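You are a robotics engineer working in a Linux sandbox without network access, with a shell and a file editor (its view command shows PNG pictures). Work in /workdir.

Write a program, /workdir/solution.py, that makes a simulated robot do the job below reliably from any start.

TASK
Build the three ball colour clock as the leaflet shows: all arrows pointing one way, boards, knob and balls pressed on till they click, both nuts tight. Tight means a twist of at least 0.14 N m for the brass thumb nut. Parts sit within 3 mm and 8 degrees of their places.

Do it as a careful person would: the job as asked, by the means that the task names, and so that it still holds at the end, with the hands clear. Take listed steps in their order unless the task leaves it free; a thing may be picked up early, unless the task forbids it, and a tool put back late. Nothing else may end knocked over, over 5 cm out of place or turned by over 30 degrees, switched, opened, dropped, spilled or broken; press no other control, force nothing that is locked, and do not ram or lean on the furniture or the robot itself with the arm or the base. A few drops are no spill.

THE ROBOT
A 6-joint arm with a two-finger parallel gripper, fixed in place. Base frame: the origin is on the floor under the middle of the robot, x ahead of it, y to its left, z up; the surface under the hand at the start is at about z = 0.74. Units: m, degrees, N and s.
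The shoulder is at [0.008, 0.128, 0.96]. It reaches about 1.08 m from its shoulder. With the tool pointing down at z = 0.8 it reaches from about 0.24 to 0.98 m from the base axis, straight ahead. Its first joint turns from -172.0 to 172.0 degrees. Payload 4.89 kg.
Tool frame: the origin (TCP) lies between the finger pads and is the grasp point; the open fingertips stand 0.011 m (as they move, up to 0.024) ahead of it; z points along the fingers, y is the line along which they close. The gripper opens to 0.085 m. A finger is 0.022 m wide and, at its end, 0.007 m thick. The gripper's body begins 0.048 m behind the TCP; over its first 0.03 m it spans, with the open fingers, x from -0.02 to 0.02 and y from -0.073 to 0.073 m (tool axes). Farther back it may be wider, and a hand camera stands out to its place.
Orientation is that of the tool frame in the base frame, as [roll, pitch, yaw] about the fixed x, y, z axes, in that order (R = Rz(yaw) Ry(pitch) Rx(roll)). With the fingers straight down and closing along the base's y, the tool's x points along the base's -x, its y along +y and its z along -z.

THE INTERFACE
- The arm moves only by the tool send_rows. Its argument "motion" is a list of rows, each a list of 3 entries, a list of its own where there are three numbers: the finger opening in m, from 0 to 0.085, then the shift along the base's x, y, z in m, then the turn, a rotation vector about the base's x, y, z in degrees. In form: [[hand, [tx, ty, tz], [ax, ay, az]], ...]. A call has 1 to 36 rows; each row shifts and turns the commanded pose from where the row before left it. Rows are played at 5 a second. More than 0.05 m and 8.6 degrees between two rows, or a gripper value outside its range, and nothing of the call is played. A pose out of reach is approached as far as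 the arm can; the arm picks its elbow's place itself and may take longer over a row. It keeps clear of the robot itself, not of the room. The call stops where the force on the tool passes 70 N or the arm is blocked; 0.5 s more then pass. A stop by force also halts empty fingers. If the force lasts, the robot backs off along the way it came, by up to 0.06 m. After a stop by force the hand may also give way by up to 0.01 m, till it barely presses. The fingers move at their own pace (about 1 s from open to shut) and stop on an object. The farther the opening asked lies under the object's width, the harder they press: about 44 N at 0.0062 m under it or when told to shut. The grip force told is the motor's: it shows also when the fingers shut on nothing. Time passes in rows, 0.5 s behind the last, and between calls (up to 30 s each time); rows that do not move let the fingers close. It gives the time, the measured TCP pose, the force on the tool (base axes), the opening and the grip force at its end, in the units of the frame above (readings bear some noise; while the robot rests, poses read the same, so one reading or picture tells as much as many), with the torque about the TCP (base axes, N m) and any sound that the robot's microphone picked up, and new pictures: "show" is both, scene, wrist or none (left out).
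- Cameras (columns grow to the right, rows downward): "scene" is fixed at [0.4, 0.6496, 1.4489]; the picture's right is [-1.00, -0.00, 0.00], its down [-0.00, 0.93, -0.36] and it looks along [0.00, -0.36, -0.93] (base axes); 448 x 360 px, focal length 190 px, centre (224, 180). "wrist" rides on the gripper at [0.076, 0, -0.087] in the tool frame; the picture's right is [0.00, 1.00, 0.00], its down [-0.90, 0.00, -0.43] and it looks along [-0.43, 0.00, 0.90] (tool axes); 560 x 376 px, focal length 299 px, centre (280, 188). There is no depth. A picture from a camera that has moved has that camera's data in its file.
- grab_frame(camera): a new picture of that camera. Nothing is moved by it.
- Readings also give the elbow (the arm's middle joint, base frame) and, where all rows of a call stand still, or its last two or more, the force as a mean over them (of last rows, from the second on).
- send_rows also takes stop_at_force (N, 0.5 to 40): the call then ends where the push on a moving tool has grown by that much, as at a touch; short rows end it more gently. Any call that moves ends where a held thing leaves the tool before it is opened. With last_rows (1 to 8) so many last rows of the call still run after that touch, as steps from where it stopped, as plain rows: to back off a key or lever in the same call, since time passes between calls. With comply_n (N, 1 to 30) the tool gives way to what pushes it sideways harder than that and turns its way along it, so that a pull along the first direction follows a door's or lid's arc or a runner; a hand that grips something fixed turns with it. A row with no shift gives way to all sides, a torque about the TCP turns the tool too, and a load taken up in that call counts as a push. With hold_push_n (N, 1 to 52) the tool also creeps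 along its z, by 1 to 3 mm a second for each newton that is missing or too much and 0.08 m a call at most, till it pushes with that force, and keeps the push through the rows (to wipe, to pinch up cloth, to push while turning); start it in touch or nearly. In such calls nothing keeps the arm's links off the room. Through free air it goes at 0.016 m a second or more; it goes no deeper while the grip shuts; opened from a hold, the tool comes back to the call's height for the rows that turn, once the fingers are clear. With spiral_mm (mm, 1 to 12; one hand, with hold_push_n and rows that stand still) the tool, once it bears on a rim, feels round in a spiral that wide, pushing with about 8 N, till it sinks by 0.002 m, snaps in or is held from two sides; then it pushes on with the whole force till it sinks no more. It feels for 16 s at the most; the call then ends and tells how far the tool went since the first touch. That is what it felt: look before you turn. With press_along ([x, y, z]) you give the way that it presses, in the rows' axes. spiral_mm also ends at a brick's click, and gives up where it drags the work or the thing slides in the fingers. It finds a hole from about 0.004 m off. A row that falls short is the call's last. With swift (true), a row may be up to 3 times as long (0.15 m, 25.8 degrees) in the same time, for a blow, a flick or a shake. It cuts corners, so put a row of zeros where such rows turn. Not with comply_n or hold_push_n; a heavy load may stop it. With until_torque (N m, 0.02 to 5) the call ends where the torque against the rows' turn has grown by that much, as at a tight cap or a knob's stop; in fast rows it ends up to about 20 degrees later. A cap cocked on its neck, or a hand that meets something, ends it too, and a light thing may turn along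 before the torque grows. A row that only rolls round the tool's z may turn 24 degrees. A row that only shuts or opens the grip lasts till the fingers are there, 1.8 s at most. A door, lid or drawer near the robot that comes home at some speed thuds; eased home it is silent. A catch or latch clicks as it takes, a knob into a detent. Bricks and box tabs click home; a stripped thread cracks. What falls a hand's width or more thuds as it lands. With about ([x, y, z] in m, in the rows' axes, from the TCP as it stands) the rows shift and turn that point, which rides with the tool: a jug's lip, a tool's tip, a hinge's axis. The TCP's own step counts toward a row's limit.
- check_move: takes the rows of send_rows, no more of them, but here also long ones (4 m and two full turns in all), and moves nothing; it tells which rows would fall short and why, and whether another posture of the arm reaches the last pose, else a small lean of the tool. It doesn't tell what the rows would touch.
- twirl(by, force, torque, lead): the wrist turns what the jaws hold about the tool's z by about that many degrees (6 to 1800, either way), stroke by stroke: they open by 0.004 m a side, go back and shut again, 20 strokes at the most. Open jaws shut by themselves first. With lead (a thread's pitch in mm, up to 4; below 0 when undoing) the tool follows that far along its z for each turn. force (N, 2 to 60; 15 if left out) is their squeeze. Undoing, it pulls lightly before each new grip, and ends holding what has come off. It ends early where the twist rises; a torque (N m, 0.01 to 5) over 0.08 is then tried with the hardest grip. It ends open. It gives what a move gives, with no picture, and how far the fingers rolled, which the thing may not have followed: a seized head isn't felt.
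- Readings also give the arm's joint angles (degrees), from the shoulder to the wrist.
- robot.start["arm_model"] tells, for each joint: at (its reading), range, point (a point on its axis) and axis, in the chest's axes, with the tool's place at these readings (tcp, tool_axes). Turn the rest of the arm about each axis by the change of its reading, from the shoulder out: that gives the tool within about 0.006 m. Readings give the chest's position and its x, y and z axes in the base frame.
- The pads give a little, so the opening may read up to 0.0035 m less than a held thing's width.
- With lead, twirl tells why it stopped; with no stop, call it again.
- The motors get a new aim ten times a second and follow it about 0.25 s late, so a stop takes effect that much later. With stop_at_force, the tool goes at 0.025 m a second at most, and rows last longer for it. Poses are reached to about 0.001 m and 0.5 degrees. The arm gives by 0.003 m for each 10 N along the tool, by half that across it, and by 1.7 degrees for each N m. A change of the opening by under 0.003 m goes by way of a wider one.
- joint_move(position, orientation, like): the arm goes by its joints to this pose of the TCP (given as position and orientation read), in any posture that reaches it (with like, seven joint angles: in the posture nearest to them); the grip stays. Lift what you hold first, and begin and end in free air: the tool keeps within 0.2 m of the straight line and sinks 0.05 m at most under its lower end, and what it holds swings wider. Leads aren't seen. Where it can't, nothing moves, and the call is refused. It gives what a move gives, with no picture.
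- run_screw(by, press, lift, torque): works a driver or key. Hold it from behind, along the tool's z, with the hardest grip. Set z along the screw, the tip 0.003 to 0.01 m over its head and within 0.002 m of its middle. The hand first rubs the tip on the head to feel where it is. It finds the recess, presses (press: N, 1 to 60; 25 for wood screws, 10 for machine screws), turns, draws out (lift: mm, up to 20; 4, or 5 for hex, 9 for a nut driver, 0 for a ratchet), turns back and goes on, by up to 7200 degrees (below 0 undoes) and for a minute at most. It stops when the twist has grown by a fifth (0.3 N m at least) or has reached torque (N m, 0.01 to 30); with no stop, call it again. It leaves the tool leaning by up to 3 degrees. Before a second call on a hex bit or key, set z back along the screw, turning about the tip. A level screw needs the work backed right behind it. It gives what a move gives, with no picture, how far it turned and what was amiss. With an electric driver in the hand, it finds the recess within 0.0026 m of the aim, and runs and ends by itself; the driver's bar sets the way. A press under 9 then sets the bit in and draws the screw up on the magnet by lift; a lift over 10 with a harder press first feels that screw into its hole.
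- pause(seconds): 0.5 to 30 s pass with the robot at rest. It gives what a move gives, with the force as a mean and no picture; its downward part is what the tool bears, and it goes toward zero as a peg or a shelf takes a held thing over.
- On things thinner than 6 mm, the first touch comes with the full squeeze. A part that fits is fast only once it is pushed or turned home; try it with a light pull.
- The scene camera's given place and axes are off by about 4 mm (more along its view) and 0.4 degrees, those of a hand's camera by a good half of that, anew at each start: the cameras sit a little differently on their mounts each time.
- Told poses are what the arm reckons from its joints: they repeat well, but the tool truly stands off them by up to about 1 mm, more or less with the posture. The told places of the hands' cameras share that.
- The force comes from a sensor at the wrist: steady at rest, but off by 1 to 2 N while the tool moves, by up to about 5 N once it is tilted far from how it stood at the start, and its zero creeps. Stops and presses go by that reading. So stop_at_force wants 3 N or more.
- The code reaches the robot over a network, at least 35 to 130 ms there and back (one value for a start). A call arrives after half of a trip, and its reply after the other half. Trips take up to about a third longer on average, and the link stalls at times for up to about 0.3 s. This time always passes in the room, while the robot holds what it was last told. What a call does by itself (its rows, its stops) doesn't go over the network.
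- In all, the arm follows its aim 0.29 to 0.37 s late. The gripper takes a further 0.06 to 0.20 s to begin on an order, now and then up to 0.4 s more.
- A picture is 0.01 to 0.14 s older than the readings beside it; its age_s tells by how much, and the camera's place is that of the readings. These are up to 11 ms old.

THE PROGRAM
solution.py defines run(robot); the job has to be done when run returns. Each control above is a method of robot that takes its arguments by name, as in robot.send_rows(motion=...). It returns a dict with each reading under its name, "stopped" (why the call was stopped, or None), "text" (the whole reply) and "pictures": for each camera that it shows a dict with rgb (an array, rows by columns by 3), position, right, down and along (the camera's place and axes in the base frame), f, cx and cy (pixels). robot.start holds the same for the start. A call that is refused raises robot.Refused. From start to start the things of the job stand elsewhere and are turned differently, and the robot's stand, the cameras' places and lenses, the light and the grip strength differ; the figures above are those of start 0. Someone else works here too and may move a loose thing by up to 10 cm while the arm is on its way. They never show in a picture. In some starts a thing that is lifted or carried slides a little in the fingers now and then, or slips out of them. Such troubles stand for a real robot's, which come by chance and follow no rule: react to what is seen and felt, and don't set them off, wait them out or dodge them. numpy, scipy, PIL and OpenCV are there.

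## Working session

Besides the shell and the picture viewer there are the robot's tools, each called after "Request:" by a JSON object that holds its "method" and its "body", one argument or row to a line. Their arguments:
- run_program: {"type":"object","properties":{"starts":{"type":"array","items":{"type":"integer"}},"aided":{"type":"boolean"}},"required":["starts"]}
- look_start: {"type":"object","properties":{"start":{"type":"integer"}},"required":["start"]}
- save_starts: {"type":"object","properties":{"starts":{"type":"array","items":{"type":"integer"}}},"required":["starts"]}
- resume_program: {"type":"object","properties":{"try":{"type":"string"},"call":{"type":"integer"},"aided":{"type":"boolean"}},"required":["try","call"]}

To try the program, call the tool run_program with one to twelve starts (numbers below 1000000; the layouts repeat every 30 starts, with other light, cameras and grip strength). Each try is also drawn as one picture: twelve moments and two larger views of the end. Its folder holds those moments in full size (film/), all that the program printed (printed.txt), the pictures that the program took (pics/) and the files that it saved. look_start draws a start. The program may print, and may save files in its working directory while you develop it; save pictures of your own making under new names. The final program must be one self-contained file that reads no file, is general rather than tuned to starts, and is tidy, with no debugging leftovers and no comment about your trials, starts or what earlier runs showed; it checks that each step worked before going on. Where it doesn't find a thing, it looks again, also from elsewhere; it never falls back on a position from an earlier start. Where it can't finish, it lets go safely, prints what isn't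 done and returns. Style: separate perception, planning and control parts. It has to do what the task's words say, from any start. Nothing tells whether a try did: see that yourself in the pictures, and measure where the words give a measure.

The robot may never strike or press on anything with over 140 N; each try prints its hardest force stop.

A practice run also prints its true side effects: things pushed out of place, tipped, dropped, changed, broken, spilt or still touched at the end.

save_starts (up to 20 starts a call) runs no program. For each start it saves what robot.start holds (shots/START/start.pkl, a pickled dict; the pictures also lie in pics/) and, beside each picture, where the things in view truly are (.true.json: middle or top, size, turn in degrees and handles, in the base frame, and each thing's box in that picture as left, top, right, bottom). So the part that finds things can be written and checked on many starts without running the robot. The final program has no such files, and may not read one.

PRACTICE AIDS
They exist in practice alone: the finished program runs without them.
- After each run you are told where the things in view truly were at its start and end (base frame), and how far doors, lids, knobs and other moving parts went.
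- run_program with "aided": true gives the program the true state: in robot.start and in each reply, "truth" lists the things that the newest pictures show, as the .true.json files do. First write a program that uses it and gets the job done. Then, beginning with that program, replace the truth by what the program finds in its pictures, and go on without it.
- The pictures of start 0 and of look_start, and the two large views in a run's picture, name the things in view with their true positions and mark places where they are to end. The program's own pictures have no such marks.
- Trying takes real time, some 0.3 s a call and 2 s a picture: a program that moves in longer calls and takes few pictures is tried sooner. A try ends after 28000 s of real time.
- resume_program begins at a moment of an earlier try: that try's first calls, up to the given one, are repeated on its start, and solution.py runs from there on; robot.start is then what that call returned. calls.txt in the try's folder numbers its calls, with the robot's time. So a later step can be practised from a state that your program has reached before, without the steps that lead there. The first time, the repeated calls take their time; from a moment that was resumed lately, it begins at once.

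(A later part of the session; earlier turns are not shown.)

```bash
cd /workdir; cp -r src dev/src_024; cat src/a_head.py src/b_shapes.py src/c_kit.py src/d_view.py src/e_fit.py
```

```text
"""Builds the three ball colour clock with a one-armed robot.

The file has five parts: the kit's drawing, perception, planning, control and the job itself.
Lengths are in metres and angles in degrees, except in the drawings, which are in millimetres.
"""
import functools
import itertools

import cv2
import numpy as np
from scipy import ndimage
from scipy.spatial.transform import Rotation

MM = 0.001
X, Y, Z = np.eye(3)


# ======================================================================== geometry

def unit(v):
    v = np.asarray(v, float)
    return v / np.sqrt(np.einsum("...i,...i", v, v) + 1e-24)[..., None]


def turn(vector):
    """The rotation matrix of a rotation vector in degrees."""
    return Rotation.from_rotvec(np.asarray(vector, float), degrees=True).as_matrix()


def turn_vector(R):
    return Rotation.from_matrix(R).as_rotvec(degrees=True)


def turn_between(a, b):
    """The shortest rotation that takes direction a to direction b."""
    axis = np.cross(a, b)
    if np.linalg.norm(axis) < 1e-9:
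        axis = np.cross(a, X if abs(a[0]) < 0.9 else Y)
    return turn(unit(axis) * angle(a, b))


def angle(a, b):
    return float(np.degrees(np.arccos(np.clip(unit(a) @ unit(b), -1, 1))))


def heading(v):
    return float(np.degrees(np.arctan2(v[1], v[0])))


def level(yaw):
    """The level unit vector with this heading."""
    return np.array([np.cos(np.radians(yaw)), np.sin(np.radians(yaw)), 0.0])


def wrap(a):
    return (a + 180.0) % 360.0 - 180.0


def gap(a, b):
    """The distance between two points, seen from above."""
    return float(np.hypot(a[0] - b[0], a[1] - b[1]))


class Pose:
    """A rigid placement: the columns of R are the axes, p is the origin."""

    def __init__(self, R=None, p=(0, 0, 0)):
        self.R = np.eye(3) if R is None else np.array(R, float)
        self.p = np.array(p, float)

    def __matmul__(self, other):
        return Pose(self.R @ other.R, self.R @ other.p + self.p)

    def __call__(self, points):
        return np.asarray(points, float) @ self.R.T + self.p

    def local(self, points):
        return (np.asarray(points, float) - self.p) @ self.R

    def inverse(self):
        return Pose(self.R.T, -self.R.T @ self.p)

    def shifted(self, d):
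        return Pose(self.R, self.p + d)

    def turned(self, R, about=None):
        about = self.p if about is None else about
        return Pose(R @ self.R, about + R @ (self.p - about))

    def toward(self, other, share):
        return Pose(turn(share * turn_vector(other.R @ self.R.T)) @ self.R, self.p + share * (other.p - self.p))

    def apart(self, other):
        """The distance and the angle between two poses."""
        return np.linalg.norm(other.p - self.p), np.linalg.norm(turn_vector(other.R @ self.R.T))

    @property
    def yaw(self):
        return heading(self.R[:, 0])

    @property
    def tilt(self):
        return angle(self.R[:, 2], Z)


def flat_pose(p, yaw=0.0):
    return Pose(turn(Z * yaw), p)


# ======================================================================== the kit's drawing

def stroke(a, b, spacing):
    """Points and tangents along a straight edge, short of its corners."""
    a, b = np.asarray(a, float), np.asarray(b, float)
    n = max(1, int(np.linalg.norm(b - a) / spacing - 0.37))
    share = (np.arange(n) + 1.0) / (n + 1)
    return a + share[:, None] * (b - a), np.tile(unit(b - a), (n, 1))


def ring(centre, radius, spacing, u=X, v=Y):
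    n = max(12, int(6.3 * radius / spacing))
    a = (np.arange(n)[:, None] + 0.5) * 2 * np.pi / n
    return centre + radius * (np.cos(a) * u + np.sin(a) * v), np.cos(a) * v - np.sin(a) * u


def spread(a, b, spacing):
    return np.linspace(a, b, int(np.ceil((b - a) / spacing)) + 1)


def outside(beyond):
    """The distance from a solid, below zero inside it, from how far a point is beyond each pair of its faces."""
    return np.linalg.norm(np.maximum(beyond, 0), axis=-1) + np.minimum(beyond.max(-1), 0)


class Block:
    """A box.

    Every solid gives its sharp edges, its curved outline as seen from an eye, how far rays go till they hit it
    (and whether on an end face), how far points are from it, and points on its skin.
    """

    def __init__(self, x, y, length, width, z0, z1, top=(0, 0, 0), side=None):
        self.lo = np.array([x - length / 2, y - width / 2, z0]) * MM
        self.hi = np.array([x + length / 2, y + width / 2, z1]) * MM
        self.top = np.array(top, float)
        self.side = 0.6 * self.top if side is None else np.array(side, float)

    def edges(self, spacing):
        corners = np.array(list(itertools.product(*zip(self.lo, self.hi))))
        return [stroke(corners[i], corners[i | bit], spacing) for i in range(8) for bit in (1, 2, 4) if not i & bit]

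    def outline(self, eye, spacing):
        return []

    def hit(self, eye, rays):
        a, b = (self.lo - eye)[:, None] / rays, (self.hi - eye)[:, None] / rays
        near, far = np.minimum(a, b), np.maximum(a, b).min(0)
        t = near.max(0)
        return np.where((t < far) & (t > 0), t, np.inf), (near[2] == t) & (eye[2] > self.hi[2])

    def distance(self, points):
        return outside(np.maximum(self.lo - points, points - self.hi))

    def skin(self, spacing):
        grid = np.stack(np.meshgrid(*(spread(a, b, spacing) for a, b in zip(self.lo, self.hi))), -1).reshape(-1, 3)
        return grid[self.distance(grid) > -1e-9]


class Drum:
    """An upright cylinder. rims tells which of its ends (0 the lower, 1 the upper) have a sharp edge."""

    def __init__(self, x, y, diameter, z0, z1, top, side=None, rims=(0, 1)):
        self.centre, self.radius, self.rims = np.array([x, y, 0.0]) * MM, diameter / 2 * MM, rims
        self.z0, self.z1 = z0 * MM, z1 * MM
        self.top = np.array(top, float)
        self.side = 0.6 * self.top if side is None else np.array(side, float)

    def edges(self, spacing):
        return [ring(self.centre + (self.z0, self.z1)[end] * Z, self.radius, spacing) for end in self.rims]

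    def outline(self, eye, spacing):
        aside = np.degrees(np.arccos(self.radius / max(gap(eye, self.centre), self.radius)))
        points, tangents = stroke(self.centre + self.z0 * Z, self.centre + self.z1 * Z, spacing)
        return [(points + self.radius * level(heading(eye - self.centre) + a), tangents) for a in (-aside, aside)]

    def hit(self, eye, rays):
        o = (eye - self.centre)[:2]
        a, b = rays[0] ** 2 + rays[1] ** 2, o @ rays[:2]
        square = b * b - a * (o @ o - self.radius ** 2)
        root = np.sqrt(np.maximum(square, 0))
        t0, t1 = (self.z0 - eye[2]) / rays[2], (self.z1 - eye[2]) / rays[2]
        wall, cap = (-b - root) / a, np.minimum(t0, t1)
        t = np.maximum(wall, cap)
        met = (square > 0) & (t > 0) & (t < np.minimum((-b + root) / a, np.maximum(t0, t1)))
        return np.where(met, t, np.inf), cap > wall

    def distance(self, points):
        across = np.linalg.norm((points - self.centre)[..., :2], axis=-1) - self.radius
        return outside(np.stack([across, np.maximum(self.z0 - points[..., 2], points[..., 2] - self.z1)], -1))

    def skin(self, spacing):
        return np.vstack([ring(self.centre + z * Z, self.radius, spacing)[0]
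                          for z in spread(self.z0, self.z1, spacing)])


class Globe:
    """A sphere about the origin."""

    def __init__(self, diameter, colour):
        self.radius = diameter / 2 * MM
        self.top = self.side = np.array(colour, float)

    def edges(self, spacing):
        return []

    def outline(self, eye, spacing):
        toward, sin = unit(eye), min(0.99, self.radius / np.linalg.norm(eye))
        u = unit(np.cross(toward, [0.31, 0.83, 0.07]))
        return [ring(toward * self.radius * sin, self.radius * np.sqrt(1 - sin * sin), spacing, u, np.cross(toward, u))]

    def hit(self, eye, rays):
        b = eye @ rays
        square = b * b - eye @ eye + self.radius ** 2
        t = -b - np.sqrt(np.maximum(square, 0))
        return np.where((square > 0) & (t > 0), t, np.inf), t > 0

    def distance(self, points):
        return np.linalg.norm(points, axis=-1) - self.radius

    def skin(self, spacing):
        return self.radius * unit(Block(0, 0, 30, 30, -15, 15).skin(spacing))


class Mark:
    """A convex patch on a face at height z: a polygon (corners anticlockwise) or a disc (x, y, diameter)."""

    def __init__(self, z, colour, corners=(), disc=None):
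        self.z, self.colour = z * MM, np.array(colour, float)
        corners = [np.array([x, y, z]) * MM for x, y in corners]
        self.sides = list(zip(corners, corners[1:] + corners[:1]))
        self.disc = None if disc is None else (np.array([disc[0], disc[1], z]) * MM, disc[2] / 2 * MM)

    def edges(self, spacing):
        if self.disc:
            return [ring(*self.disc, spacing)]
        return [stroke(a, b, spacing) for a, b in self.sides]

    def covers(self, points):
        x, y, z = points
        inside = np.abs(z - self.z) < 1e-6
        if self.disc:
            return inside & (np.hypot(x - self.disc[0][0], y - self.disc[0][1]) < self.disc[1])
        for a, b in self.sides:
            inside &= (b[0] - a[0]) * (y - a[1]) > (b[1] - a[1]) * (x - a[0])
        return inside


def arrow(x0, x1, y, width, z, colour):
    return Mark(z, colour, [(x0, y + width / 2), (x0, y - width / 2), (x1, y)])


def patch(x, y, length, width, z, colour):
    return Mark(z, colour, [(x + i * length / 2, y + j * width / 2) for i, j in ((-1, -1), (1, -1), (1, 1), (-1, 1))])


class Shape:
    """A thing made of solids, with marks on its faces."""

    def __init__(self, solids, marks=(), spacing=1.5):
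        self.solids, self.marks, self.spacing = list(solids), list(marks), spacing * MM

    def skin(self):
        return np.vstack([solid.skin(4 * self.spacing) for solid in self.solids])

    def bounds(self):
        return self.skin.min(0), self.skin.max(0)

    @property
    def middle(self):
        return (self.bounds[0] + self.bounds[1]) / 2

    @property
    def size(self):
        return self.bounds[1] - self.bounds[0]

    def distance(self, points, far=0.05):
        """How far points are from the shape; beyond far, only from the box round it."""
        found = outside(np.maximum(self.bounds[0] - points, points - self.bounds[1]))
        near = found < far
        if near.any():
            found[near] = np.min([solid.distance(points[near]) for solid in self.solids], 0)
        return found

    def sharp(self):
        return [edge for piece in self.solids + self.marks for edge in piece.edges(self.spacing)]

    def edges(self, eye):
        """Points on the edges that might be seen from an eye, and their tangents."""
        found = self.sharp + [edge for solid in self.solids for edge in solid.outline(eye, self.spacing)]
        return np.concatenate([e[0] for e in found]), np.concatenate([e[1] for e in found])

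    def cast(self, eye, rays, paint=True):
        """How far each unit ray goes before it hits (inf if it misses), and the colour that it meets."""
        rays = np.ascontiguousarray(rays.T) + 1e-13
        depths, ends = map(np.array, zip(*(solid.hit(eye, rays) for solid in self.solids)))
        if not paint:
            return depths.min(0), None
        nearest = depths.argmin(0), np.arange(depths.shape[1])
        colour = np.array([[solid.side, solid.top] for solid in self.solids])[nearest[0], ends[nearest].astype(int)]
        points = eye[:, None] + rays * np.minimum(depths[nearest], 9.0)
        for mark in self.marks:
            colour[mark.covers(points)] = mark.colour
        return depths[nearest], colour


class Group:
    """Things that are fixed together, seen as one shape."""

    def __init__(self, things):
        self.things = things

    def edges(self, eye):
        found = [(t.pose, *t.shape.edges(t.pose.local(eye))) for t in self.things]
        return np.vstack([pose(p) for pose, p, _ in found]), np.vstack([along @ pose.R.T for pose, _, along in found])

    def cast(self, eye, rays, paint=True):
        depths, colours = zip(*(t.shape.cast(t.pose.local(eye), rays @ t.pose.R, paint) for t in self.things))
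        return np.min(depths, 0), np.array(colours)[np.argmin(depths, 0), np.arange(len(rays))] if paint else None


GROUND = (125, 120, 115)
BLACK, DARK, WHITE, STEEL = (22, 22, 24), (45, 45, 45), (215, 215, 212), (150, 150, 150)
WIDE = 0.085
LENS = Pose(turn(-25.5 * Y) @ turn(90 * Z), [0.0758, 0.0, -0.0874])


def fingertip(opening):
    """How far the fingertips stand ahead of the TCP."""
    swing = (opening / 2 + 0.0005 - 0.0055) / 0.0571
    return 0.0243 - 0.0571 * (1 - np.sqrt(1 - min(swing, 0.9) ** 2)) * 0.95


def finger_shape(opening):
    half, tip = opening / 2 / MM, fingertip(opening) / MM
    solids = [Block(0, 0, 44, 100, -120, -58)]
    for side in (-1, 1):
        solids += [Block(0, side * (half + 4), 22, 8, tip - 38, tip),
                   Block(0, side * (half + 9), 16, 10, tip - 38, tip - 14),
                   Block(0, side * (half + 10), 27, 20, -100, tip - 36),
                   Block(0, side * (half / 2 + 32), 27, 36, -100, tip - 47)]
    return Shape(solids)


def base_shape():
    headers = [(-35, -32, 59, 41), (60, -32, 23, 19)] + [(x, 30, 21, 15) for x in (-46, 0, 46)]
    solids = [Block(0, 0, 219.4, 124.6, 0, 8.4, BLACK, BLACK), Block(0, 0, 212, 119, 8.4, 10, WHITE, BLACK)]
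    solids += [Block(*header, 10, 14.6, BLACK, BLACK) for header in headers]
    solids += [Drum(x, 30, 5.4, 10, 42, (90, 90, 90), (90, 90, 90)) for x in (-96, 96)]
    marks = [arrow(-88, -76.5, -32, 9, 10, DARK), arrow(26.2, 37.7, -32, 9, 10, DARK)]
    return Shape(solids, marks + [arrow(x - 3.8, x + 4.4, 14.5, 5.6, 10, DARK) for x in (-46, 0, 46)], 2.5)


def board_shape(length, width, skirt, colour, solids, marks, spacing):
    plate = [Block(0, 0, length, width, 7.7, 9.3, colour), Block(0, 0, skirt, width, 0, 7.7, BLACK, BLACK)]
    return Shape(plate + solids, marks, spacing)


GREY, WOOD = (130, 132, 138), (175, 138, 100)
BLUE, RED, GREEN, ORANGE, BRASS = (25, 50, 120), (170, 40, 50), (20, 115, 65), (205, 115, 40), (150, 110, 25)
SLAB = Block(0, 0, 640, 280, 0, 8, GREY)
FITTINGS = ([Drum(305, 125, 10, 8, 11, STEEL)] + [Block(x, -80, 10, 60, 8, 18, WOOD) for x in (-70, 70)]
            + [Drum(x, y, 9, 8, 15, WOOD) for x, y in ((175, 85), (255, 85), (215, 10))])
SHAPES = {
    "base": base_shape(),
    "blue": board_shape(69.8, 45.7, 64, BLUE, [Block(20, 0, 12, 12, 9.3, 14, STEEL), Drum(20, 0, 5.5, 14, 24, STEEL)],
                        [arrow(-20, -3, -11.1, 13.4, 9.3, WHITE), patch(-11.7, 8, 30.4, 7, 9.3, DARK)], 1.5),
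    "red": board_shape(31.9, 23.9, 28, RED, [Drum(-7, 0, 12.2, 9.3, 11.4, STEEL, STEEL)],
                       [arrow(2.5, 13.6, -4, 8.9, 9.3, WHITE), patch(7.8, 6, 5.2, 3.9, 9.3, DARK)], 1.0),
    "green": board_shape(30.8, 19.8, 26, GREEN, [Drum(-0.5, 0, 8.3, 9.3, 11.7, WHITE, STEEL)],
                         [arrow(5.7, 14.8, 0, 7.4, 9.3, WHITE), patch(-10.7, 0, 5.1, 6.4, 9.3, DARK)], 1.0),
    "knob": Shape([Drum(0, 0, 17.2, 0, 11.5, ORANGE, rims=[0]), Drum(0, 0, 16.2, 11.5, 14, ORANGE, rims=[1])],
                  [Mark(0, BLACK, disc=(0, 0, 6.5))], 1.0),
    "spacer": Shape([Drum(0, 0, 15.1, 0, 17.8, WHITE)], [Mark(z, DARK, disc=(0, 0, 6.5)) for z in (0, 17.8)], 1.0),
    "nut": Shape([Drum(0, 0, 21.1, 4.2, 14, BRASS), Drum(0, 0, 12, 0, 4.2, BRASS)],
                 [Mark(z, BLACK, disc=(0, 0, 6)) for z in (0, 14)], 1.0),
    "bar": Shape([Block(0, 0, 216, 38, 0, 5, BLACK, BLACK)]
                 + [Drum(x, 0, d, z0, z1, top, STEEL) for x in (-46, 0, 46)
                    for d, z0, z1, top in ((9.4, 5, 11, STEEL), (6, 11, 14, WHITE))], [], 2.0),
    "peg": Shape([Drum(0, 0, 9.4, 5, 11, STEEL)], [], 0.5),
    "ball": Shape([Globe(39.7, WHITE)], [], 1.5),
    "mat": Shape([SLAB] + FITTINGS, [], 6.0),
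    "slab": Shape([SLAB], [], 6.0),
    "fittings": Shape(FITTINGS, [], 6.0),
    "page": Shape([Block(0, 148.5, 420, 297, -2, 0, WHITE)], [], 8.0),
    "leaflet": Shape([Block(0, 148.5, 424, 300, -12, 3), Block(0, 90, 424, 180, -172, 3),
                      Block(0, 185, 424, 230, -12, 7), Block(0, 230, 424, 140, -12, 11)], [], 8.0),
    "back": Shape([Block(0, 400, 1200, 500, 0, 275)], [], 50.0),
    "wall": Shape([Block(675, 0, 200, 2000, -100, 900)], [], 100.0),
}
BOARDS, ROUND = ("red", "blue", "green"), ("knob", "spacer", "nut")
SMALL = BOARDS + ROUND + ("ball",)
TABLE_HEIGHT, MAT_TOP, LEAFLET_LEAN = 0.74, 0.008, 63.0


class Step:
    """A part's seat on its host, how far over the seat it first meets the host, and whether it clicks home.

    Lower than caught over its seat, the part can't be standing on top of the host.
    """

    def __init__(self, name, kind, host, seat, entry, clicks):
        self.name, self.kind, self.host, self.clicks = name, kind, host, clicks
        self.seat, self.entry = flat_pose(np.array(seat) * MM), entry * MM
        self.caught = 0.004 if kind == "ball" else self.entry - 0.0018


SIDES = (("left", -1), ("right", 1))
ROW = (("left", -46), ("middle", 0), ("right", 46))
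LEAFLET = ([Step("red board", "red", "base", (60, -32, 10), 8, True),
            Step("blue board", "blue", "base", (-35, -32, 10), 8, True)]
           + [Step(name + " green board", "green", "base", (x, 30, 10), 8, True) for name, x in ROW]
           + [Step("knob", "knob", "blue", (20, 0, 14.5), 9.5, True)]
           + [Step(name + " spacer", "spacer", "base", (96 * side, 30, 10), 33, False) for name, side in SIDES]
           + [Step("bar", "bar", "base", (0, 30, 28), 15, False)]
           + [Step(name + " nut", "nut", "base", (96 * side, 30, 33), 10, False) for name, side in SIDES]
           + [Step(name + " ball", "ball", "bar", (x, 0, 24.5), 9.5, True) for name, x in ROW])


# ======================================================================== perception: pictures and edges

class View:
    """A picture with its camera. The camera's axes are right, down and along."""

    def __init__(self, picture, tool=None, opening=None, mount=None):
        self.rgb = np.asarray(picture["rgb"])
        axes = np.column_stack([picture["right"], picture["down"], picture["along"]])
        self.told = Pose(Rotation.from_matrix(axes).as_matrix(), picture["position"])
        if tool is not None:
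            self.told = tool @ LENS
        self.f, self.centre = float(picture["f"]), np.array([picture["cx"], picture["cy"]]) - 0.5
        self.size = np.array(self.rgb.shape[1::-1])
        self.tool = tool
        self.smooth = cv2.GaussianBlur(self.rgb.astype(np.float32), (0, 0), 0.6)
        self.mount(mount or Pose())
        self.fingers = np.full((self.size[::-1] + 2) // 4, np.inf)
        if tool is not None:
            self.cover(finger_shape(opening), tool)

    def mount(self, correction):
        """Sets how the camera really sits, against its told place."""
        self.camera = self.told @ correction
        self.eye = self.camera.p

    def grain(self):
        """Which way the edges run at each pixel (as a vector at twice the angle), 1 long at a sharp edge."""
        dv, du = np.gradient(np.log(self.smooth + 25), axis=(0, 1))
        strength = (du * du + dv * dv).sum(2) + 0.07 ** 2
        return [cv2.GaussianBlur(term.sum(2) / strength, (0, 0), 0.5) for term in (du * du - dv * dv, 2 * du * dv)]

    def pixel(self, points):
        q = self.camera.local(points)
        return self.centre + self.f * q[..., :2] / np.maximum(q[..., 2:], 1e-4)

    def ray(self, uv):
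        xy = (np.asarray(uv, float) - self.centre) / self.f
        return unit(np.concatenate([xy, np.ones_like(xy[..., :1])], -1) @ self.camera.R.T)

    def at_height(self, uv, z):
        rays = self.ray(uv)
        return self.eye + rays * (z - self.eye[2]) / np.minimum(rays[..., 2:], -1e-3)

    def sample(self, uv, image=None):
        uv = np.asarray(uv, np.float32)
        grid = uv.reshape(-1, uv.shape[-2], 2)
        found = cv2.remap(self.smooth if image is None else image, grid, None, cv2.INTER_LINEAR,
                          borderMode=cv2.BORDER_REPLICATE)
        return found.reshape(uv.shape[:-1] + found.shape[2:])

    def shows(self, points, border=3):
        """Whether these points are inside the picture and not behind the fingers."""
        uv = self.pixel(points)
        inside = ((uv > border) & (uv < self.size - 1 - border)).all(-1)
        i = np.clip(uv / 4, 0, np.array(self.fingers.shape[::-1]) - 1).astype(int)
        return inside & (self.fingers[i[..., 1], i[..., 0]] > np.linalg.norm(points - self.eye, axis=-1) + 2 * MM)

    def cover(self, shape, pose):
        """Adds something that rides on the hand to the coarse depth picture of the fingers."""
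        u, v = np.meshgrid(np.arange(1.5, self.size[0], 4), np.arange(1.5, self.size[1], 4))
        rays = self.ray(np.stack([u, v], -1).reshape(-1, 2)) @ pose.R
        depth, _ = shape.cast(pose.local(self.eye), rays, False)
        self.fingers = np.minimum(self.fingers, ndimage.minimum_filter(depth.reshape(u.shape), 3))


class Edges:
    """The edges of a shape at a pose that a view should show, and where the picture has them."""

    def __init__(self, view, shape, pose, others=()):
        self.view = view
        eye = pose.local(view.eye)
        points, tangents = shape.edges(eye)
        world = pose(points)
        reach = np.linalg.norm(points - eye, axis=1)
        keep = view.shows(world) & (shape.cast(eye, unit(points - eye), False)[0] > reach - 0.4 * MM)
        if others:
            keep &= Group(others).cast(view.eye, unit(world - view.eye), False)[0] > reach - 1.5 * MM
        world, n = world[keep], keep.sum()
        uv = view.pixel(world)
        along = view.pixel(world + MM * tangents[keep] @ pose.R.T) - uv
        normal = unit(along)[:, ::-1] * [1, -1]
        depth, colour = shape.cast(eye, view.ray(np.vstack([uv + 0.8 * normal, uv - 0.8 * normal])) @ pose.R)
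        free = np.isinf(depth).reshape(2, n)
        colour[np.isinf(depth)] = GROUND
        change = colour[:n] - colour[n:]
        outline = free.any(0)
        useful = ((np.linalg.norm(change, axis=1) > 35) | outline) & ~free.all(0)
        useful &= np.linalg.norm(along, axis=1) > 0.25 * MM * view.f / reach[keep]
        self.points = points[keep][useful]
        self.uv, self.normal, self.change = uv[useful], normal[useful], unit(change[useful])
        shading = (unit(colour[:n]) * unit(colour[n:])).sum(1) > 0.9999
        self.unsigned = ((outline | shading & (pose.tilt > 25)) & (colour.max(1).reshape(2, n).min(0) > 60))[useful]

    def slopes(self, offsets):
        """The picture's contrast across each edge, at these pixel offsets (evenly spaced by half a pixel)."""
        steps = np.concatenate([[offsets[0] - 1, offsets[0] - 0.5], offsets, [offsets[-1] + 0.5, offsets[-1] + 1]])
        line = self.uv[:, None] + steps[None, :, None] * self.normal[:, None]
        beside = self.normal[:, None, ::-1] * [1, -1]
        profile = sum(self.view.sample(line + k * beside) for k in (-1, 0, 1)) / 3
        slope = profile[:, 4:] - profile[:, :-4]
        signed = np.einsum("nkc,nc->nk", slope, self.change)
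        return np.where(self.unsigned[:, None], np.linalg.norm(slope, axis=2), signed)

    def search(self, reach):
        """Sets offset (pixels along the normal) and strength (0 to 1) of the likeliest edge within reach."""
        if not len(self.uv):
            self.offset = self.strength = np.zeros(0)
            return self
        offsets = np.arange(-np.ceil(reach) - 0.5, np.ceil(reach) + 0.6, 0.5)
        s = self.slopes(offsets)
        mid = s[:, 1:-1]
        peak = (mid >= s[:, :-2]) & (mid > s[:, 2:]) & (mid > 0)
        merit = peak * np.sqrt(np.abs(mid)) * np.exp(-0.5 * (offsets[1:-1] / (0.8 * reach)) ** 2)
        rows, k = np.arange(len(s)), merit.argmax(1) + 1
        a, b, c = s[rows, k - 1], s[rows, k], s[rows, k + 1]
        self.offset = offsets[k] + 0.25 * np.clip((a - c) / np.minimum(a - 2 * b + c, -1e-6), -1, 1)
        self.strength = peak[rows, k - 1] * np.clip((b - 5) / 20, 0, 1)
        self.target = self.uv + self.offset[:, None] * self.normal
        return self

    def misfit(self, pose):
        """How far off each edge is at this pose, in pixels, and how that changes as its point moves."""
        view, world = self.view, pose(self.points)
        q = view.camera.local(world)
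        error = ((view.pixel(world) - self.target) * self.normal).sum(1)
        lean = -(self.normal * q[:, :2]).sum(1, keepdims=True) / q[:, 2:]
        return error, (view.f / q[:, 2:] * np.hstack([self.normal, lean])) @ view.camera.R.T, world


class Fit:
    """A pose that has been fitted to pictures, and how well the pictures bear it out."""

    def __init__(self, pose, edges):
        self.pose, self.edges = pose, edges
        self.count = sum(len(e.uv) for e in edges)
        met = [np.minimum(1, 2 * e.strength) * np.exp(-0.5 * (e.offset / 0.8) ** 2) for e in edges]
        self.shares = [float(m.mean()) if len(m) else 0.0 for m in met]
        self.support = float(np.concatenate(met).sum() / max(self.count, 1))


def nudged(pose, step):
    """The pose moved by a step of millimetres and degrees."""
    return Pose(turn(step[3:]) @ pose.R, pose.p + step[:3] * MM)


def departure(pose, home):
    return np.concatenate([(pose.p - home.p) / MM, turn_vector(pose.R @ home.R.T)])


def rates(pull, lever):
    """How errors change with a step, from how they change as their points move."""
    return np.hstack([pull * MM, np.cross(lever, pull) * np.pi / 180])


def fit(shape, pose, views, doubt, reaches=(4, 2.5, 1.5), axes=None, home=None, others=()):
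    """Moves a shape till its edges lie on those of the pictures.

    doubt tells how far (3 times mm, 3 times degrees, along the given axes) the pose may be from home.
    """
    home = home or pose
    frame = np.kron(np.eye(2), np.eye(3) if axes is None else axes)
    belief = frame @ np.diag(1.0 / np.square(doubt)) @ frame.T
    for reach in reaches:
        edges = [Edges(view, shape, pose, others).search(reach) for view in views]
        for _ in range(3):
            H, g = belief.copy(), belief @ departure(pose, home)
            for e in edges:
                if len(e.uv):
                    error, pull, world = e.misfit(pose)
                    J, weight = rates(pull, world - pose.p), 0.5 * e.strength / (1 + (error / (0.3 * reach)) ** 2)
                    H, g = H + J.T @ (J * weight[:, None]), g + J.T @ (weight * error)
            pose = nudged(pose, -np.linalg.solve(H, g))
    return Fit(pose, [Edges(view, shape, pose, others).search(1.5) for view in views])


def calibrate(shape, pose, views, mount):
    """Fits the camera's mount together with a thing that it has seen from several sides."""
    belief = np.diag(1.0 / np.square([50, 50, 20, 3, 3, 20, 3, 3, 3, 0.3, 0.3, 0.3]))
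    home = pose
    for reach in (9, 6, 4, 2.5, 1.5, 1.5):
        edges = [Edges(view, shape, pose).search(reach) for view in views]
        for _ in range(3):
            H, g = belief.copy(), belief @ np.concatenate([departure(pose, home), departure(mount, Pose())])
            for e in edges:
                if len(e.uv):
                    error, pull, world = e.misfit(pose)
                    axes = e.view.told.R
                    J = np.hstack([rates(pull, world - pose.p), -rates(pull @ axes, (world - e.view.eye) @ axes)])
                    weight = 0.1 * e.strength / (1 + (error / (0.4 * reach)) ** 2)
                    H, g = H + J.T @ (J * weight[:, None]), g + J.T @ (weight * error)
            step = -np.linalg.solve(H, g)
            pose, mount = nudged(pose, step[:6]), nudged(mount, step[6:])
            for view in views:
                view.mount(mount)
    return Fit(pose, [Edges(view, shape, pose).search(1.5) for view in views]), mount
```

```bash
cd /workdir; cat src/k_arm.py src/m_hands.py src/n_job.py
```

```text
# ======================================================================== control: the arm

class Trouble(Exception):
    """A step has not gone as planned; it may be tried again."""


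class Arm:
    """Sends the robot's calls and keeps its last readings.

    held is the part in the fingers, in the tool's axes; balked lists the poses that have given trouble.
    """

    def __init__(self, robot):
        self.robot, self.reach = robot, Reach(robot.start)
        self.opening, self.mount, self.clicks, self.held, self.balked = WIDE, Pose(), 0, None, []
        self.read(robot.start)

    def read(self, reply):
        self.pose = Pose(Rotation.from_euler("xyz", reply["orientation"], degrees=True).as_matrix(), reply["position"])
        self.width, self.torque = reply["gripper_width"], np.array(reply["ft_torque"])
        self.text, self.stopped = reply.get("text", ""), reply.get("stopped") or ""
        self.heard = " ".join(line for line in self.text.split("\n") if line.startswith("heard"))
        self.clicks += "snap" in self.heard or "click" in self.heard
        self.reply = reply  #D
        if self.heard or self.stopped and "as was asked" not in self.stopped: log("   !", self.heard, self.stopped[:90])  #D

    def call(self, control, **arguments):
        try:
            self.read(getattr(self.robot, control)(**arguments))
        except self.robot.Refused as refusal:
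            raise Trouble("the robot refused a call: %s" % refusal) from refusal

    def part(self):
        """The held part, where it is now."""
        return self.held.at(self.pose @ self.held.pose)

    def row(self, shift=(0, 0, 0), spin=(0, 0, 0)):
        return [float(self.opening), [float(s) for s in shift], [float(s) for s in spin]]

    def send(self, rows, **options):
        """Plays rows; tells whether all of them ran."""
        for i in range(0, len(rows), 36):
            self.call("send_rows", motion=rows[i:i + 36], **options)
            if "left the tool" in self.stopped:
                raise Trouble("the part slipped out of the fingers")
            if self.stopped or "out of reach" in self.text:
                return False
        return True

    def follow(self, corners, step=0.04, **options):
        """Goes from corner to corner in straight lines, resting at each."""
        rows, here = [], self.pose
        for corner in corners:
            if max(np.divide(here.apart(corner), (0.0002, 0.15))) > 1:
                path = self.reach.path(here, corner, step, 7.5)
                rows += [self.row(b.p - a.p, turn_vector(b.R @ a.R.T)) for a, b in zip(path, path[1:])] + [self.row()]
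                here = corner
        if not self.send(rows, **options):
            self.balked.append(corners[-1])
            raise Trouble("the arm stopped on its way: %s" % (self.stopped or "out of reach"))

    def align(self, pose):
        """Creeps to a pose close by. A small miss is half chance, so only half of it is made good."""
        self.follow([pose], 0.003, stop_at_force=6)
        self.follow([self.pose.toward(pose, 0.5 if self.pose.apart(pose)[0] < 0.0013 else 1)], 0.003, stop_at_force=6)

    def push(self, depth, force, pace=0.001):
        """Goes straight down until it meets this force; tells whether it did."""
        count = max(1, int(np.ceil(depth / pace)))
        return not self.send([self.row(-Z * depth / count)] * count, stop_at_force=force)

    def rise(self, shift):
        """Moves clear by this shift, or by as much of it as the arm reaches."""
        share = next((s for s in (1, 0.7, 0.4) if self.reach.allows(self.pose.shifted(s * shift), 0.002)), 0.2)
        self.follow([self.pose.shifted(share * shift)], 0.012)

    def set_fingers(self, opening):
        self.opening = float(np.clip(opening, 0.0, WIDE))
        self.send([self.row()] * 2)

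    def look(self):
        reply = self.robot.grab_frame(camera="wrist")
        self.truth = reply.get("truth", [])  #D
        return View(reply["pictures"]["wrist"], self.pose, self.width, self.mount)


# ======================================================================== control: handling parts

TOUCH = 5.0
PRESSES = (11, 18, 28)
TWISTS = (0.21, 0.21, 0.19, 0.175, 0.175, 0.16)


class Hands:
    """Takes, carries, seats and tightens parts. grasp is the way in which the last part was taken."""

    def __init__(self, arm, eyes, planner):
        self.arm, self.eyes, self.planner = arm, eyes, planner
        self.ways, self.bench, self.grasp = planner.ways, planner.bench, None

    def go(self, pose):
        arm = self.arm
        route = self.ways.route(arm.pose, pose, arm.width, arm.held)
        if not route:
            raise Trouble("there is no way to get there")
        arm.follow(route, 0.03 if arm.held else 0.04)

    def pick(self, thing, grasp):
        """Takes a part, after a last look at it, and lifts it clear."""
        arm, back = self.arm, backward(grasp.tool)
        arm.set_fingers(grasp.opening)
        self.go(grasp.tool.shifted(0.04 * back))
        last = fit(thing.shape, thing.pose, [arm.look()], [1.5, 1.5, 0.2, 0.2, 0.2, 1.5], (3, 2, 1.5))
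        log("  last look", departure(last.pose, thing.pose), round(last.support, 2), last.count)  #D
        in_sight = last.count > 25 and not thing.vague
        if in_sight and last.support < 0.3:
            raise Trouble("the part is no longer there")
        tool = last.pose @ grasp.held.pose.inverse() if in_sight and last.support > 0.45 else grasp.tool
        arm.align(tool.shifted(0.03 * back))
        arm.follow([tool.shifted(0.008 * back)], 0.003, stop_at_force=6)
        arm.follow([tool], 0.0015, stop_at_force=6)
        short = arm.pose.local(tool.p) * [1, 0, 1]
        arm.set_fingers(0.0)
        self.grasp = grasp
        if thing.vague:
            grasp.width = max(arm.width, 0.014)
        log("  gripped", round(arm.width * 1000, 1), round(grasp.width * 1000, 1), arm.reply["finger_force"], arm.reply["ft_force"], short * 1000)  #D
        if not -0.0065 < arm.width - grasp.width < 0.0025:
            arm.balked.append(tool)
            self.release()
            raise Trouble("the fingers didn't close on the part")
        arm.held = grasp.held.at(grasp.held.pose.shifted(short))
        self.bench.loose.remove(thing)
        arm.follow([arm.pose.shifted(0.012 * Z)], 0.004)
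        arm.rise(0.035 * back)
        view = self.check_hold(grasp.direct)
        if thing.kind in BOARDS and grasp.direct and is_reversed(view, arm.held):
            arm.held = arm.held.at(arm.held.pose @ flat_pose([0, 0, 0], 180))
            raise Trouble("the arrow doesn't point as it seemed to")

    def holds(self):
        return self.arm.held is not None and self.arm.width > self.grasp.width - 0.008

    def check_hold(self, strict=True):
        """Looks how the part sits in the fingers now; gives the view."""
        arm = self.arm
        if not self.holds():
            raise Trouble("the part slipped out of the fingers")
        view = arm.look()
        pose, support = find_held(view, arm.held)
        log("  held", departure(pose, arm.held.pose), round(support, 2), reversed_support(view, arm.held.at(pose)), "w", arm.width * 1000, against_truth(arm, arm.held.at(arm.pose @ pose)))  #D
        if support > 0.35 and not arm.held.vague:
            arm.held = arm.held.at(pose)
        elif support < 0.28 and strict:
            raise Trouble("the part has shifted in the fingers")
        return view

    def release(self):
        """Opens the fingers a little, draws them clear, and opens them wide."""
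        self.arm.set_fingers(max(self.arm.width, self.grasp.width) + 0.007)
        self.arm.held = None
        self.withdraw()

    def withdraw(self):
        arm = self.arm
        arm.rise(0.045 * backward(arm.pose))
        if self.ways.room([arm.pose], WIDE) < 0.005:
            arm.rise(0.03 * Z)
        arm.set_fingers(WIDE)

    def park(self):
        """Puts the held part down on the mat, as near upright as may be, and elsewhere if something is in the way."""
        arm, grasp, spots = self.arm, self.grasp, self.planner.free_spots(self.arm.held)
        for last in (False, True):
            found = self.planner.parking(arm.held, grasp.width, grasp.pitch, spots)
            if not found:
                raise Trouble("there is no room to put the part down")
            log("  park", round(found[0], 1), self.bench.mat.local(found[1].p), np.round(hand_parts(found[1].R)[1]), "tilt", (found[1] @ arm.held.pose).tilt)  #D
            self.go(found[1].shifted(0.04 * Z))
            self.check_hold(False)
            lowest = self.ways.height(arm.pose, arm.width, arm.held) - MAT_TOP
            if not arm.push(lowest - 0.006, TOUCH, 0.003):
                arm.push(0.009, 3.5, 0.0007)
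            elif not last:
                spots = [spot for spot in spots if gap(spot[1], arm.part().middle) > 0.05] or spots
                arm.rise(0.04 * Z)
                continue
            break
        self.bench.loose.append(arm.part())
        self.release()

    def hover(self, step, stance, height):
        """The tool's pose with the held part this high over its seat."""
        return (self.bench.seat(step) @ stance).shifted(height * Z) @ self.arm.held.pose.inverse()

    def height(self, step):
        """How high the held part is over its seat."""
        return self.arm.part().middle[2] - self.bench.seat(step)(self.arm.held.shape.middle)[2]

    def aim(self, step):
        """Brings the held part just over its seat, by a look at both; gives its turn in the seat."""
        arm = self.arm
        for _ in range(3):
            seating = self.planner.seating(arm.held, self.grasp.width, step, -0.5 * MM)
            if not seating:
                raise Trouble("the part can't be seated as it sits in the fingers")
            stance, before = seating[1], arm.held
            self.go(self.hover(step, stance, step.entry + 0.012))
            if not self.eyes.track([self.check_hold()], [arm.part()]):
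                self.eyes.regain_base()
            elif max(np.divide(before.pose.apart(arm.held.pose), (0.003, 5))) < 1:
                arm.align(self.hover(step, stance, step.entry + 0.004))
                return stance
        raise Trouble("the part doesn't stay over its seat")

    def enter(self, step):
        """Lowers the held part till it has gone onto its host, not just on top of it; gives its turn in the seat."""
        arm, clicks = self.arm, self.arm.clicks
        for feel in (0, 0) if step.kind == "ball" else (0, 0, 3, 5):
            stance = self.aim(step)
            arm.push(step.entry + 0.006, TOUCH)
            log("  touch", round(self.height(step) * 1000, 1), "entry", step.entry * 1000, arm.reply["ft_force"])  #D
            if feel and arm.clicks == clicks and self.height(step) > step.caught:
                arm.send([arm.row()] * 2, hold_push_n=8, spiral_mm=feel)
                log("  spiral", round(self.height(step) * 1000, 1), arm.text.split("\n")[-2:])  #D
            height = self.height(step)
            unthreaded = step.kind == "nut" and height < 0.0015
            if self.holds() and (arm.clicks > clicks or height < step.caught) and not unthreaded:
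                return stance
            arm.rise((0.01 + max(0.0, step.entry - height)) * Z)
            if unthreaded:
                raise Trouble("the nut doesn't meet its thread")
        if step.kind == "ball":
            arm.held.unseen = DIRECTIONS[DIRECTIONS[:, 2] < -0.2]
        raise Trouble("the part doesn't go on")

    def press(self, clicks):
        """Presses down harder and harder till there is one more click; tells whether it came."""
        for force in PRESSES:
            if self.arm.clicks == clicks:
                self.arm.push(0.008 + force * 0.0005, force)
                log("  press", force, self.arm.reply["ft_force"], self.arm.stopped[:20])  #D
        return self.arm.clicks > clicks

    def fasten(self, step, clicks):
        """Presses or screws the held part home and lets it go; tells whether it was felt or heard to be fast."""
        if step.kind == "nut":
            fast = self.screw(step)
        elif step.clicks:
            fast = self.press(clicks)
        else:
            fast = True
            if self.height(step) > 0.0015:
                self.arm.push(self.height(step) + 0.005, 9)
        self.release()
        return fast

    def refasten(self, step, thing):
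        """Tries again to get a part home that stands on its seat; tells whether it was felt or heard to be fast."""
        if step.kind != "nut":
            return self.thumb(thing) or not step.clicks
        self.surround(step, thing.pose.p[2] - self.bench.seat(step).p[2], NUT_TURN)
        self.arm.set_fingers(0.0)
        self.arm.held = self.grasp.held
        return self.fasten(step, self.arm.clicks)

    def thumb(self, thing):
        """Presses on a part, or on the higher end of the bar, with the shut fingertips; tells whether it clicked."""
        arm, clicks = self.arm, self.arm.clicks
        end = 0.07 * np.sign(thing.pose.R[2, 0]) * (thing.kind == "bar")
        top = thing.pose(thing.shape.middle + end * X) + Z * thing.shape.size[2] / 2
        arm.set_fingers(0.0)
        for yaw in (90, -90, 0, 180):
            over = Pose(hand(self.bench.base.yaw + yaw), top + (0.008 + fingertip(0.0)) * Z)
            if self.ways.reaches(over) and self.ways.room([over], 0.0) > 0.002:
                self.go(over)
                arm.push(0.03, TOUCH)
                self.press(clicks)
                arm.rise(0.045 * Z)
                break
        arm.set_fingers(WIDE)
        return arm.clicks > clicks

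    def surround(self, step, height, sweep):
        """Sets the open fingers round a nut this high on its stud, with the wrist free to turn on by sweep."""
        arm = self.arm
        tool = Pose(hand(hand_parts(arm.pose.R)[0]), self.bench.seat(step).p + (height + self.grasp.held.pose.p[2]) * Z)
        tool = tool.turned(turn(max(0.0, arm.reach.solve(tool)[0][5] + sweep - MOST_ROLL) * Z))
        away = arm.opening == WIDE
        arm.set_fingers(self.grasp.width + 0.007)
        arm.held = None
        if away:
            self.go(tool.shifted(0.02 * Z))
        arm.follow([Pose(tool.R, [*tool.p[:2], arm.pose.p[2]])])
        arm.align(tool)

    def screw(self, step):
        """Starts the held nut on its thread, runs it down and tightens it; tells whether it is tight."""
        arm = self.arm
        if self.height(step) > 0.003:
            axis = [float(a) for a in arm.part().middle - arm.pose.p]
            arm.send([arm.row(spin=-8 * Z)] * (NUT_TURN // 8), hold_push_n=4, about=axis)
        log("  started", self.height(step) * 1000, arm.reply["ft_force"], arm.torque)  #D
        self.surround(step, self.height(step), 100)
        for _ in range(4):
            arm.call("twirl", by=1000, force=15, torque=0.12, lead=1.0)
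            log("  twirl", round(arm.pose.p[2] * 1000, 1), arm.width, arm.reply["joint angles"][-1], arm.text.split("\n")[-3:])  #D
            if arm.stopped or arm.width < self.grasp.width:
                break
        return "twist" in arm.stopped and self.tighten(step)

    def tighten(self, step):
        """Turns a nut that is down with the hardest grip, till the wrist has twice felt enough twist."""
        arm, reached = self.arm, 0
        for twist in TWISTS:
            self.surround(step, 0.0, 50)
            zero = arm.torque[2]
            arm.set_fingers(0.0)
            start = arm.pose  #D
            already = float(np.clip(arm.torque[2] - zero, -0.08, 0.02))
            arm.send([arm.row(spin=-Z)] * 36, until_torque=twist - already)
            reached += "torque" in arm.stopped
            log("  tighten", twist, already, "torque" in arm.stopped, round(start.apart(arm.pose)[1], 1), arm.torque, arm.reply["finger_force"])  #D
            if reached == 2:
                break
        return reached > 0


# ======================================================================== the job

class Stuck(Exception):
    """A part is on its seat but won't come home; trying again would only do harm."""


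class Placing:
    """A part that has gone onto its seat: its turn there, the clicks heard before, and whether it felt fast."""

    def __init__(self, stance, clicks):
        self.stance, self.clicks, self.fast = stance, clicks, False


def persevere(name, action, recover, attempts=8):
    """Tries an action, putting things right after each failure; tells whether it got through."""
    for attempt in range(attempts):
        try:
            if attempt:
                recover()
            action()
            return True
        except Stuck as stuck:
            print("%s: %s" % (name, stuck))
            break
        except Exception as trouble:
            print("%s: %s" % (name, trouble))
            if not isinstance(trouble, Trouble): import traceback; log(traceback.format_exc()[-700:])  #D
    return False


class Job:
    """Follows the leaflet step by step, and checks each step before going on."""

    def __init__(self, arm, bench):
        self.arm, self.bench = arm, bench
        ways = Ways(bench, arm.reach, arm.balked)
        self.eyes, self.planner = Eyes(arm, ways), Planner(ways)
        self.hands = Hands(arm, self.eyes, self.planner)
        self.placed = self.lost = None

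    def make_room(self, thing):
        """Moves a part that can't be taken squarely to a free place, or else moves its nearest neighbour."""
        thing.merit = 0.0
        if thing.kind not in ("bar", "blue", "ball"):
            lump, loose = thing.lump(), self.bench.loose
            loose[loose.index(thing)] = lump
            grasp = self.planner.plan(lump, None, self.arm.pose)
            if grasp:
                self.hands.pick(lump, grasp)
                self.hands.park()
                return
            loose[loose.index(lump)] = thing
        beside = [t for t in self.bench.near(thing.middle, 0.05 + thing.shape.size[0] / 2) if t in self.bench.loose]
        for other in sorted(beside, key=lambda t: gap(t.middle, thing.middle))[1:]:
            other = other in self.bench.loose and self.eyes.inspect(other)
            grasp = other and self.planner.plan(other, None, self.arm.pose)
            if grasp:
                self.hands.pick(other, grasp)
                self.hands.park()
                return
        raise Trouble("there is no way to take the part")

    def take(self, step):
        """Gets a step's part into the hand as its seat needs it, turning it over on the mat if need be."""
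        for _ in range(8):
            thing = self.eyes.find(step.kind)
            grasp = self.planner.plan(thing, step, self.arm.pose)
            if grasp is None:
                log("  no grasp at", self.bench.mat.local(thing.middle))  #D
                self.make_room(thing)
                continue
            log("  grasp", "direct" if grasp.direct else "staged", "pitch", grasp.pitch, "off", grasp.offset, "cost", round(grasp.cost, 2), "margin", round((grasp.opening - grasp.width) * 500, 1), "at", self.bench.mat.local(thing.middle))  #D
            self.hands.pick(thing, grasp)
            if grasp.direct and self.planner.seating(self.arm.held, grasp.width, step, -0.5 * MM):
                return
            self.hands.park()
        raise Trouble("the part doesn't come upright")

    def confirm(self, step):
        """Looks whether the part just placed is in its place, and helps it home if need be."""
        bench, placed = self.bench, self.placed
        for attempt in range(4):
            found = self.eyes.measure(step, placed.stance)
            seated = Thing(step.kind, bench.seat(step) @ placed.stance)
            fast = self.arm.clicks > placed.clicks if step.clicks else placed.fast
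            aside, height, turned = misplacement(found, seated)
            log("  measured", aside * 1000, height * 1000, turned, round(found.merit, 2), "fast", fast, against_truth(self.arm, found))  #D
            seen = found.merit > 0.43
            home = seen and aside < 0.0025 and abs(height) < 0.002 and turned < 7
            if fast and (home or step.clicks):
                bench.fitted.append(seated.at(bench.base.inverse() @ (found if home else seated).pose))
                self.placed = self.eyes.memory = None
                return
            if not seen and attempt == 0:
                continue
            if not seen or aside > 0.004 or height > step.entry:
                bench.loose += [found] * seen
                self.placed, self.lost = None, found
                raise Trouble("the part isn't on its seat")
            placed.fast = self.hands.refasten(step, found)
        raise Stuck("the part doesn't come home")

    def fit(self, step):
        """Puts one part on, or goes on with the one that is already on its seat."""
        log(step.name, "t =", self.arm.reply["time"], "call", self.arm.robot.calls); keep_state(self)  #D
        if self.eyes.memory is None:
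            self.eyes.remember()
        if self.placed is None:
            self.take(step)
            clicks = self.arm.clicks
            self.placed = Placing(self.hands.enter(step), clicks)
            self.placed.fast = self.hands.fasten(step, clicks)
        self.confirm(step)

    def recover(self):
        """Gets the hand empty and clear, and looks for a part that it has lost."""
        arm, hands = self.arm, self.hands
        if self.placed is not None:
            hands.release()
        elif hands.holds() and "left the tool" not in arm.stopped:
            arm.rise(0.015 * Z)
            hands.park()
        elif arm.held:
            self.lost = arm.part()
            hands.release()
        elif arm.opening < WIDE:
            hands.withdraw()
        elif arm.stopped:
            arm.rise(0.03 * Z)
        lost, self.lost = self.lost, None
        if lost:
            self.eyes.trace(lost.kind, lost.middle)

    def stand_clear(self):
        """Puts down what the hand holds, and lifts the hand away."""
        if not persevere("putting down", self.recover, lambda: None, 2) and self.arm.held:
            self.arm.push(0.15, TOUCH, 0.003)
            self.hands.release()
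        self.arm.rise(0.08 * Z)

    def build(self, scene):
        if persevere("looking round", lambda: self.eyes.explore(scene), self.recover, 3):
            for step in LEAFLET:
                if not persevere(step.name, functools.partial(self.fit, step), self.recover):
                    break
        self.stand_clear()


def run(robot):
    arm, scene, bench = Arm(robot), View(robot.start["pictures"]["scene"]), None
    try:
        bench = find_bench(arm, scene)
        Job(arm, bench).build(scene)
    except Trouble as trouble:
        print(trouble)
    left = LEAFLET[len(bench.fitted) if bench else 0:]
    print("Not done: " + ", ".join(step.name for step in left) if left else "The clock is built.")
```

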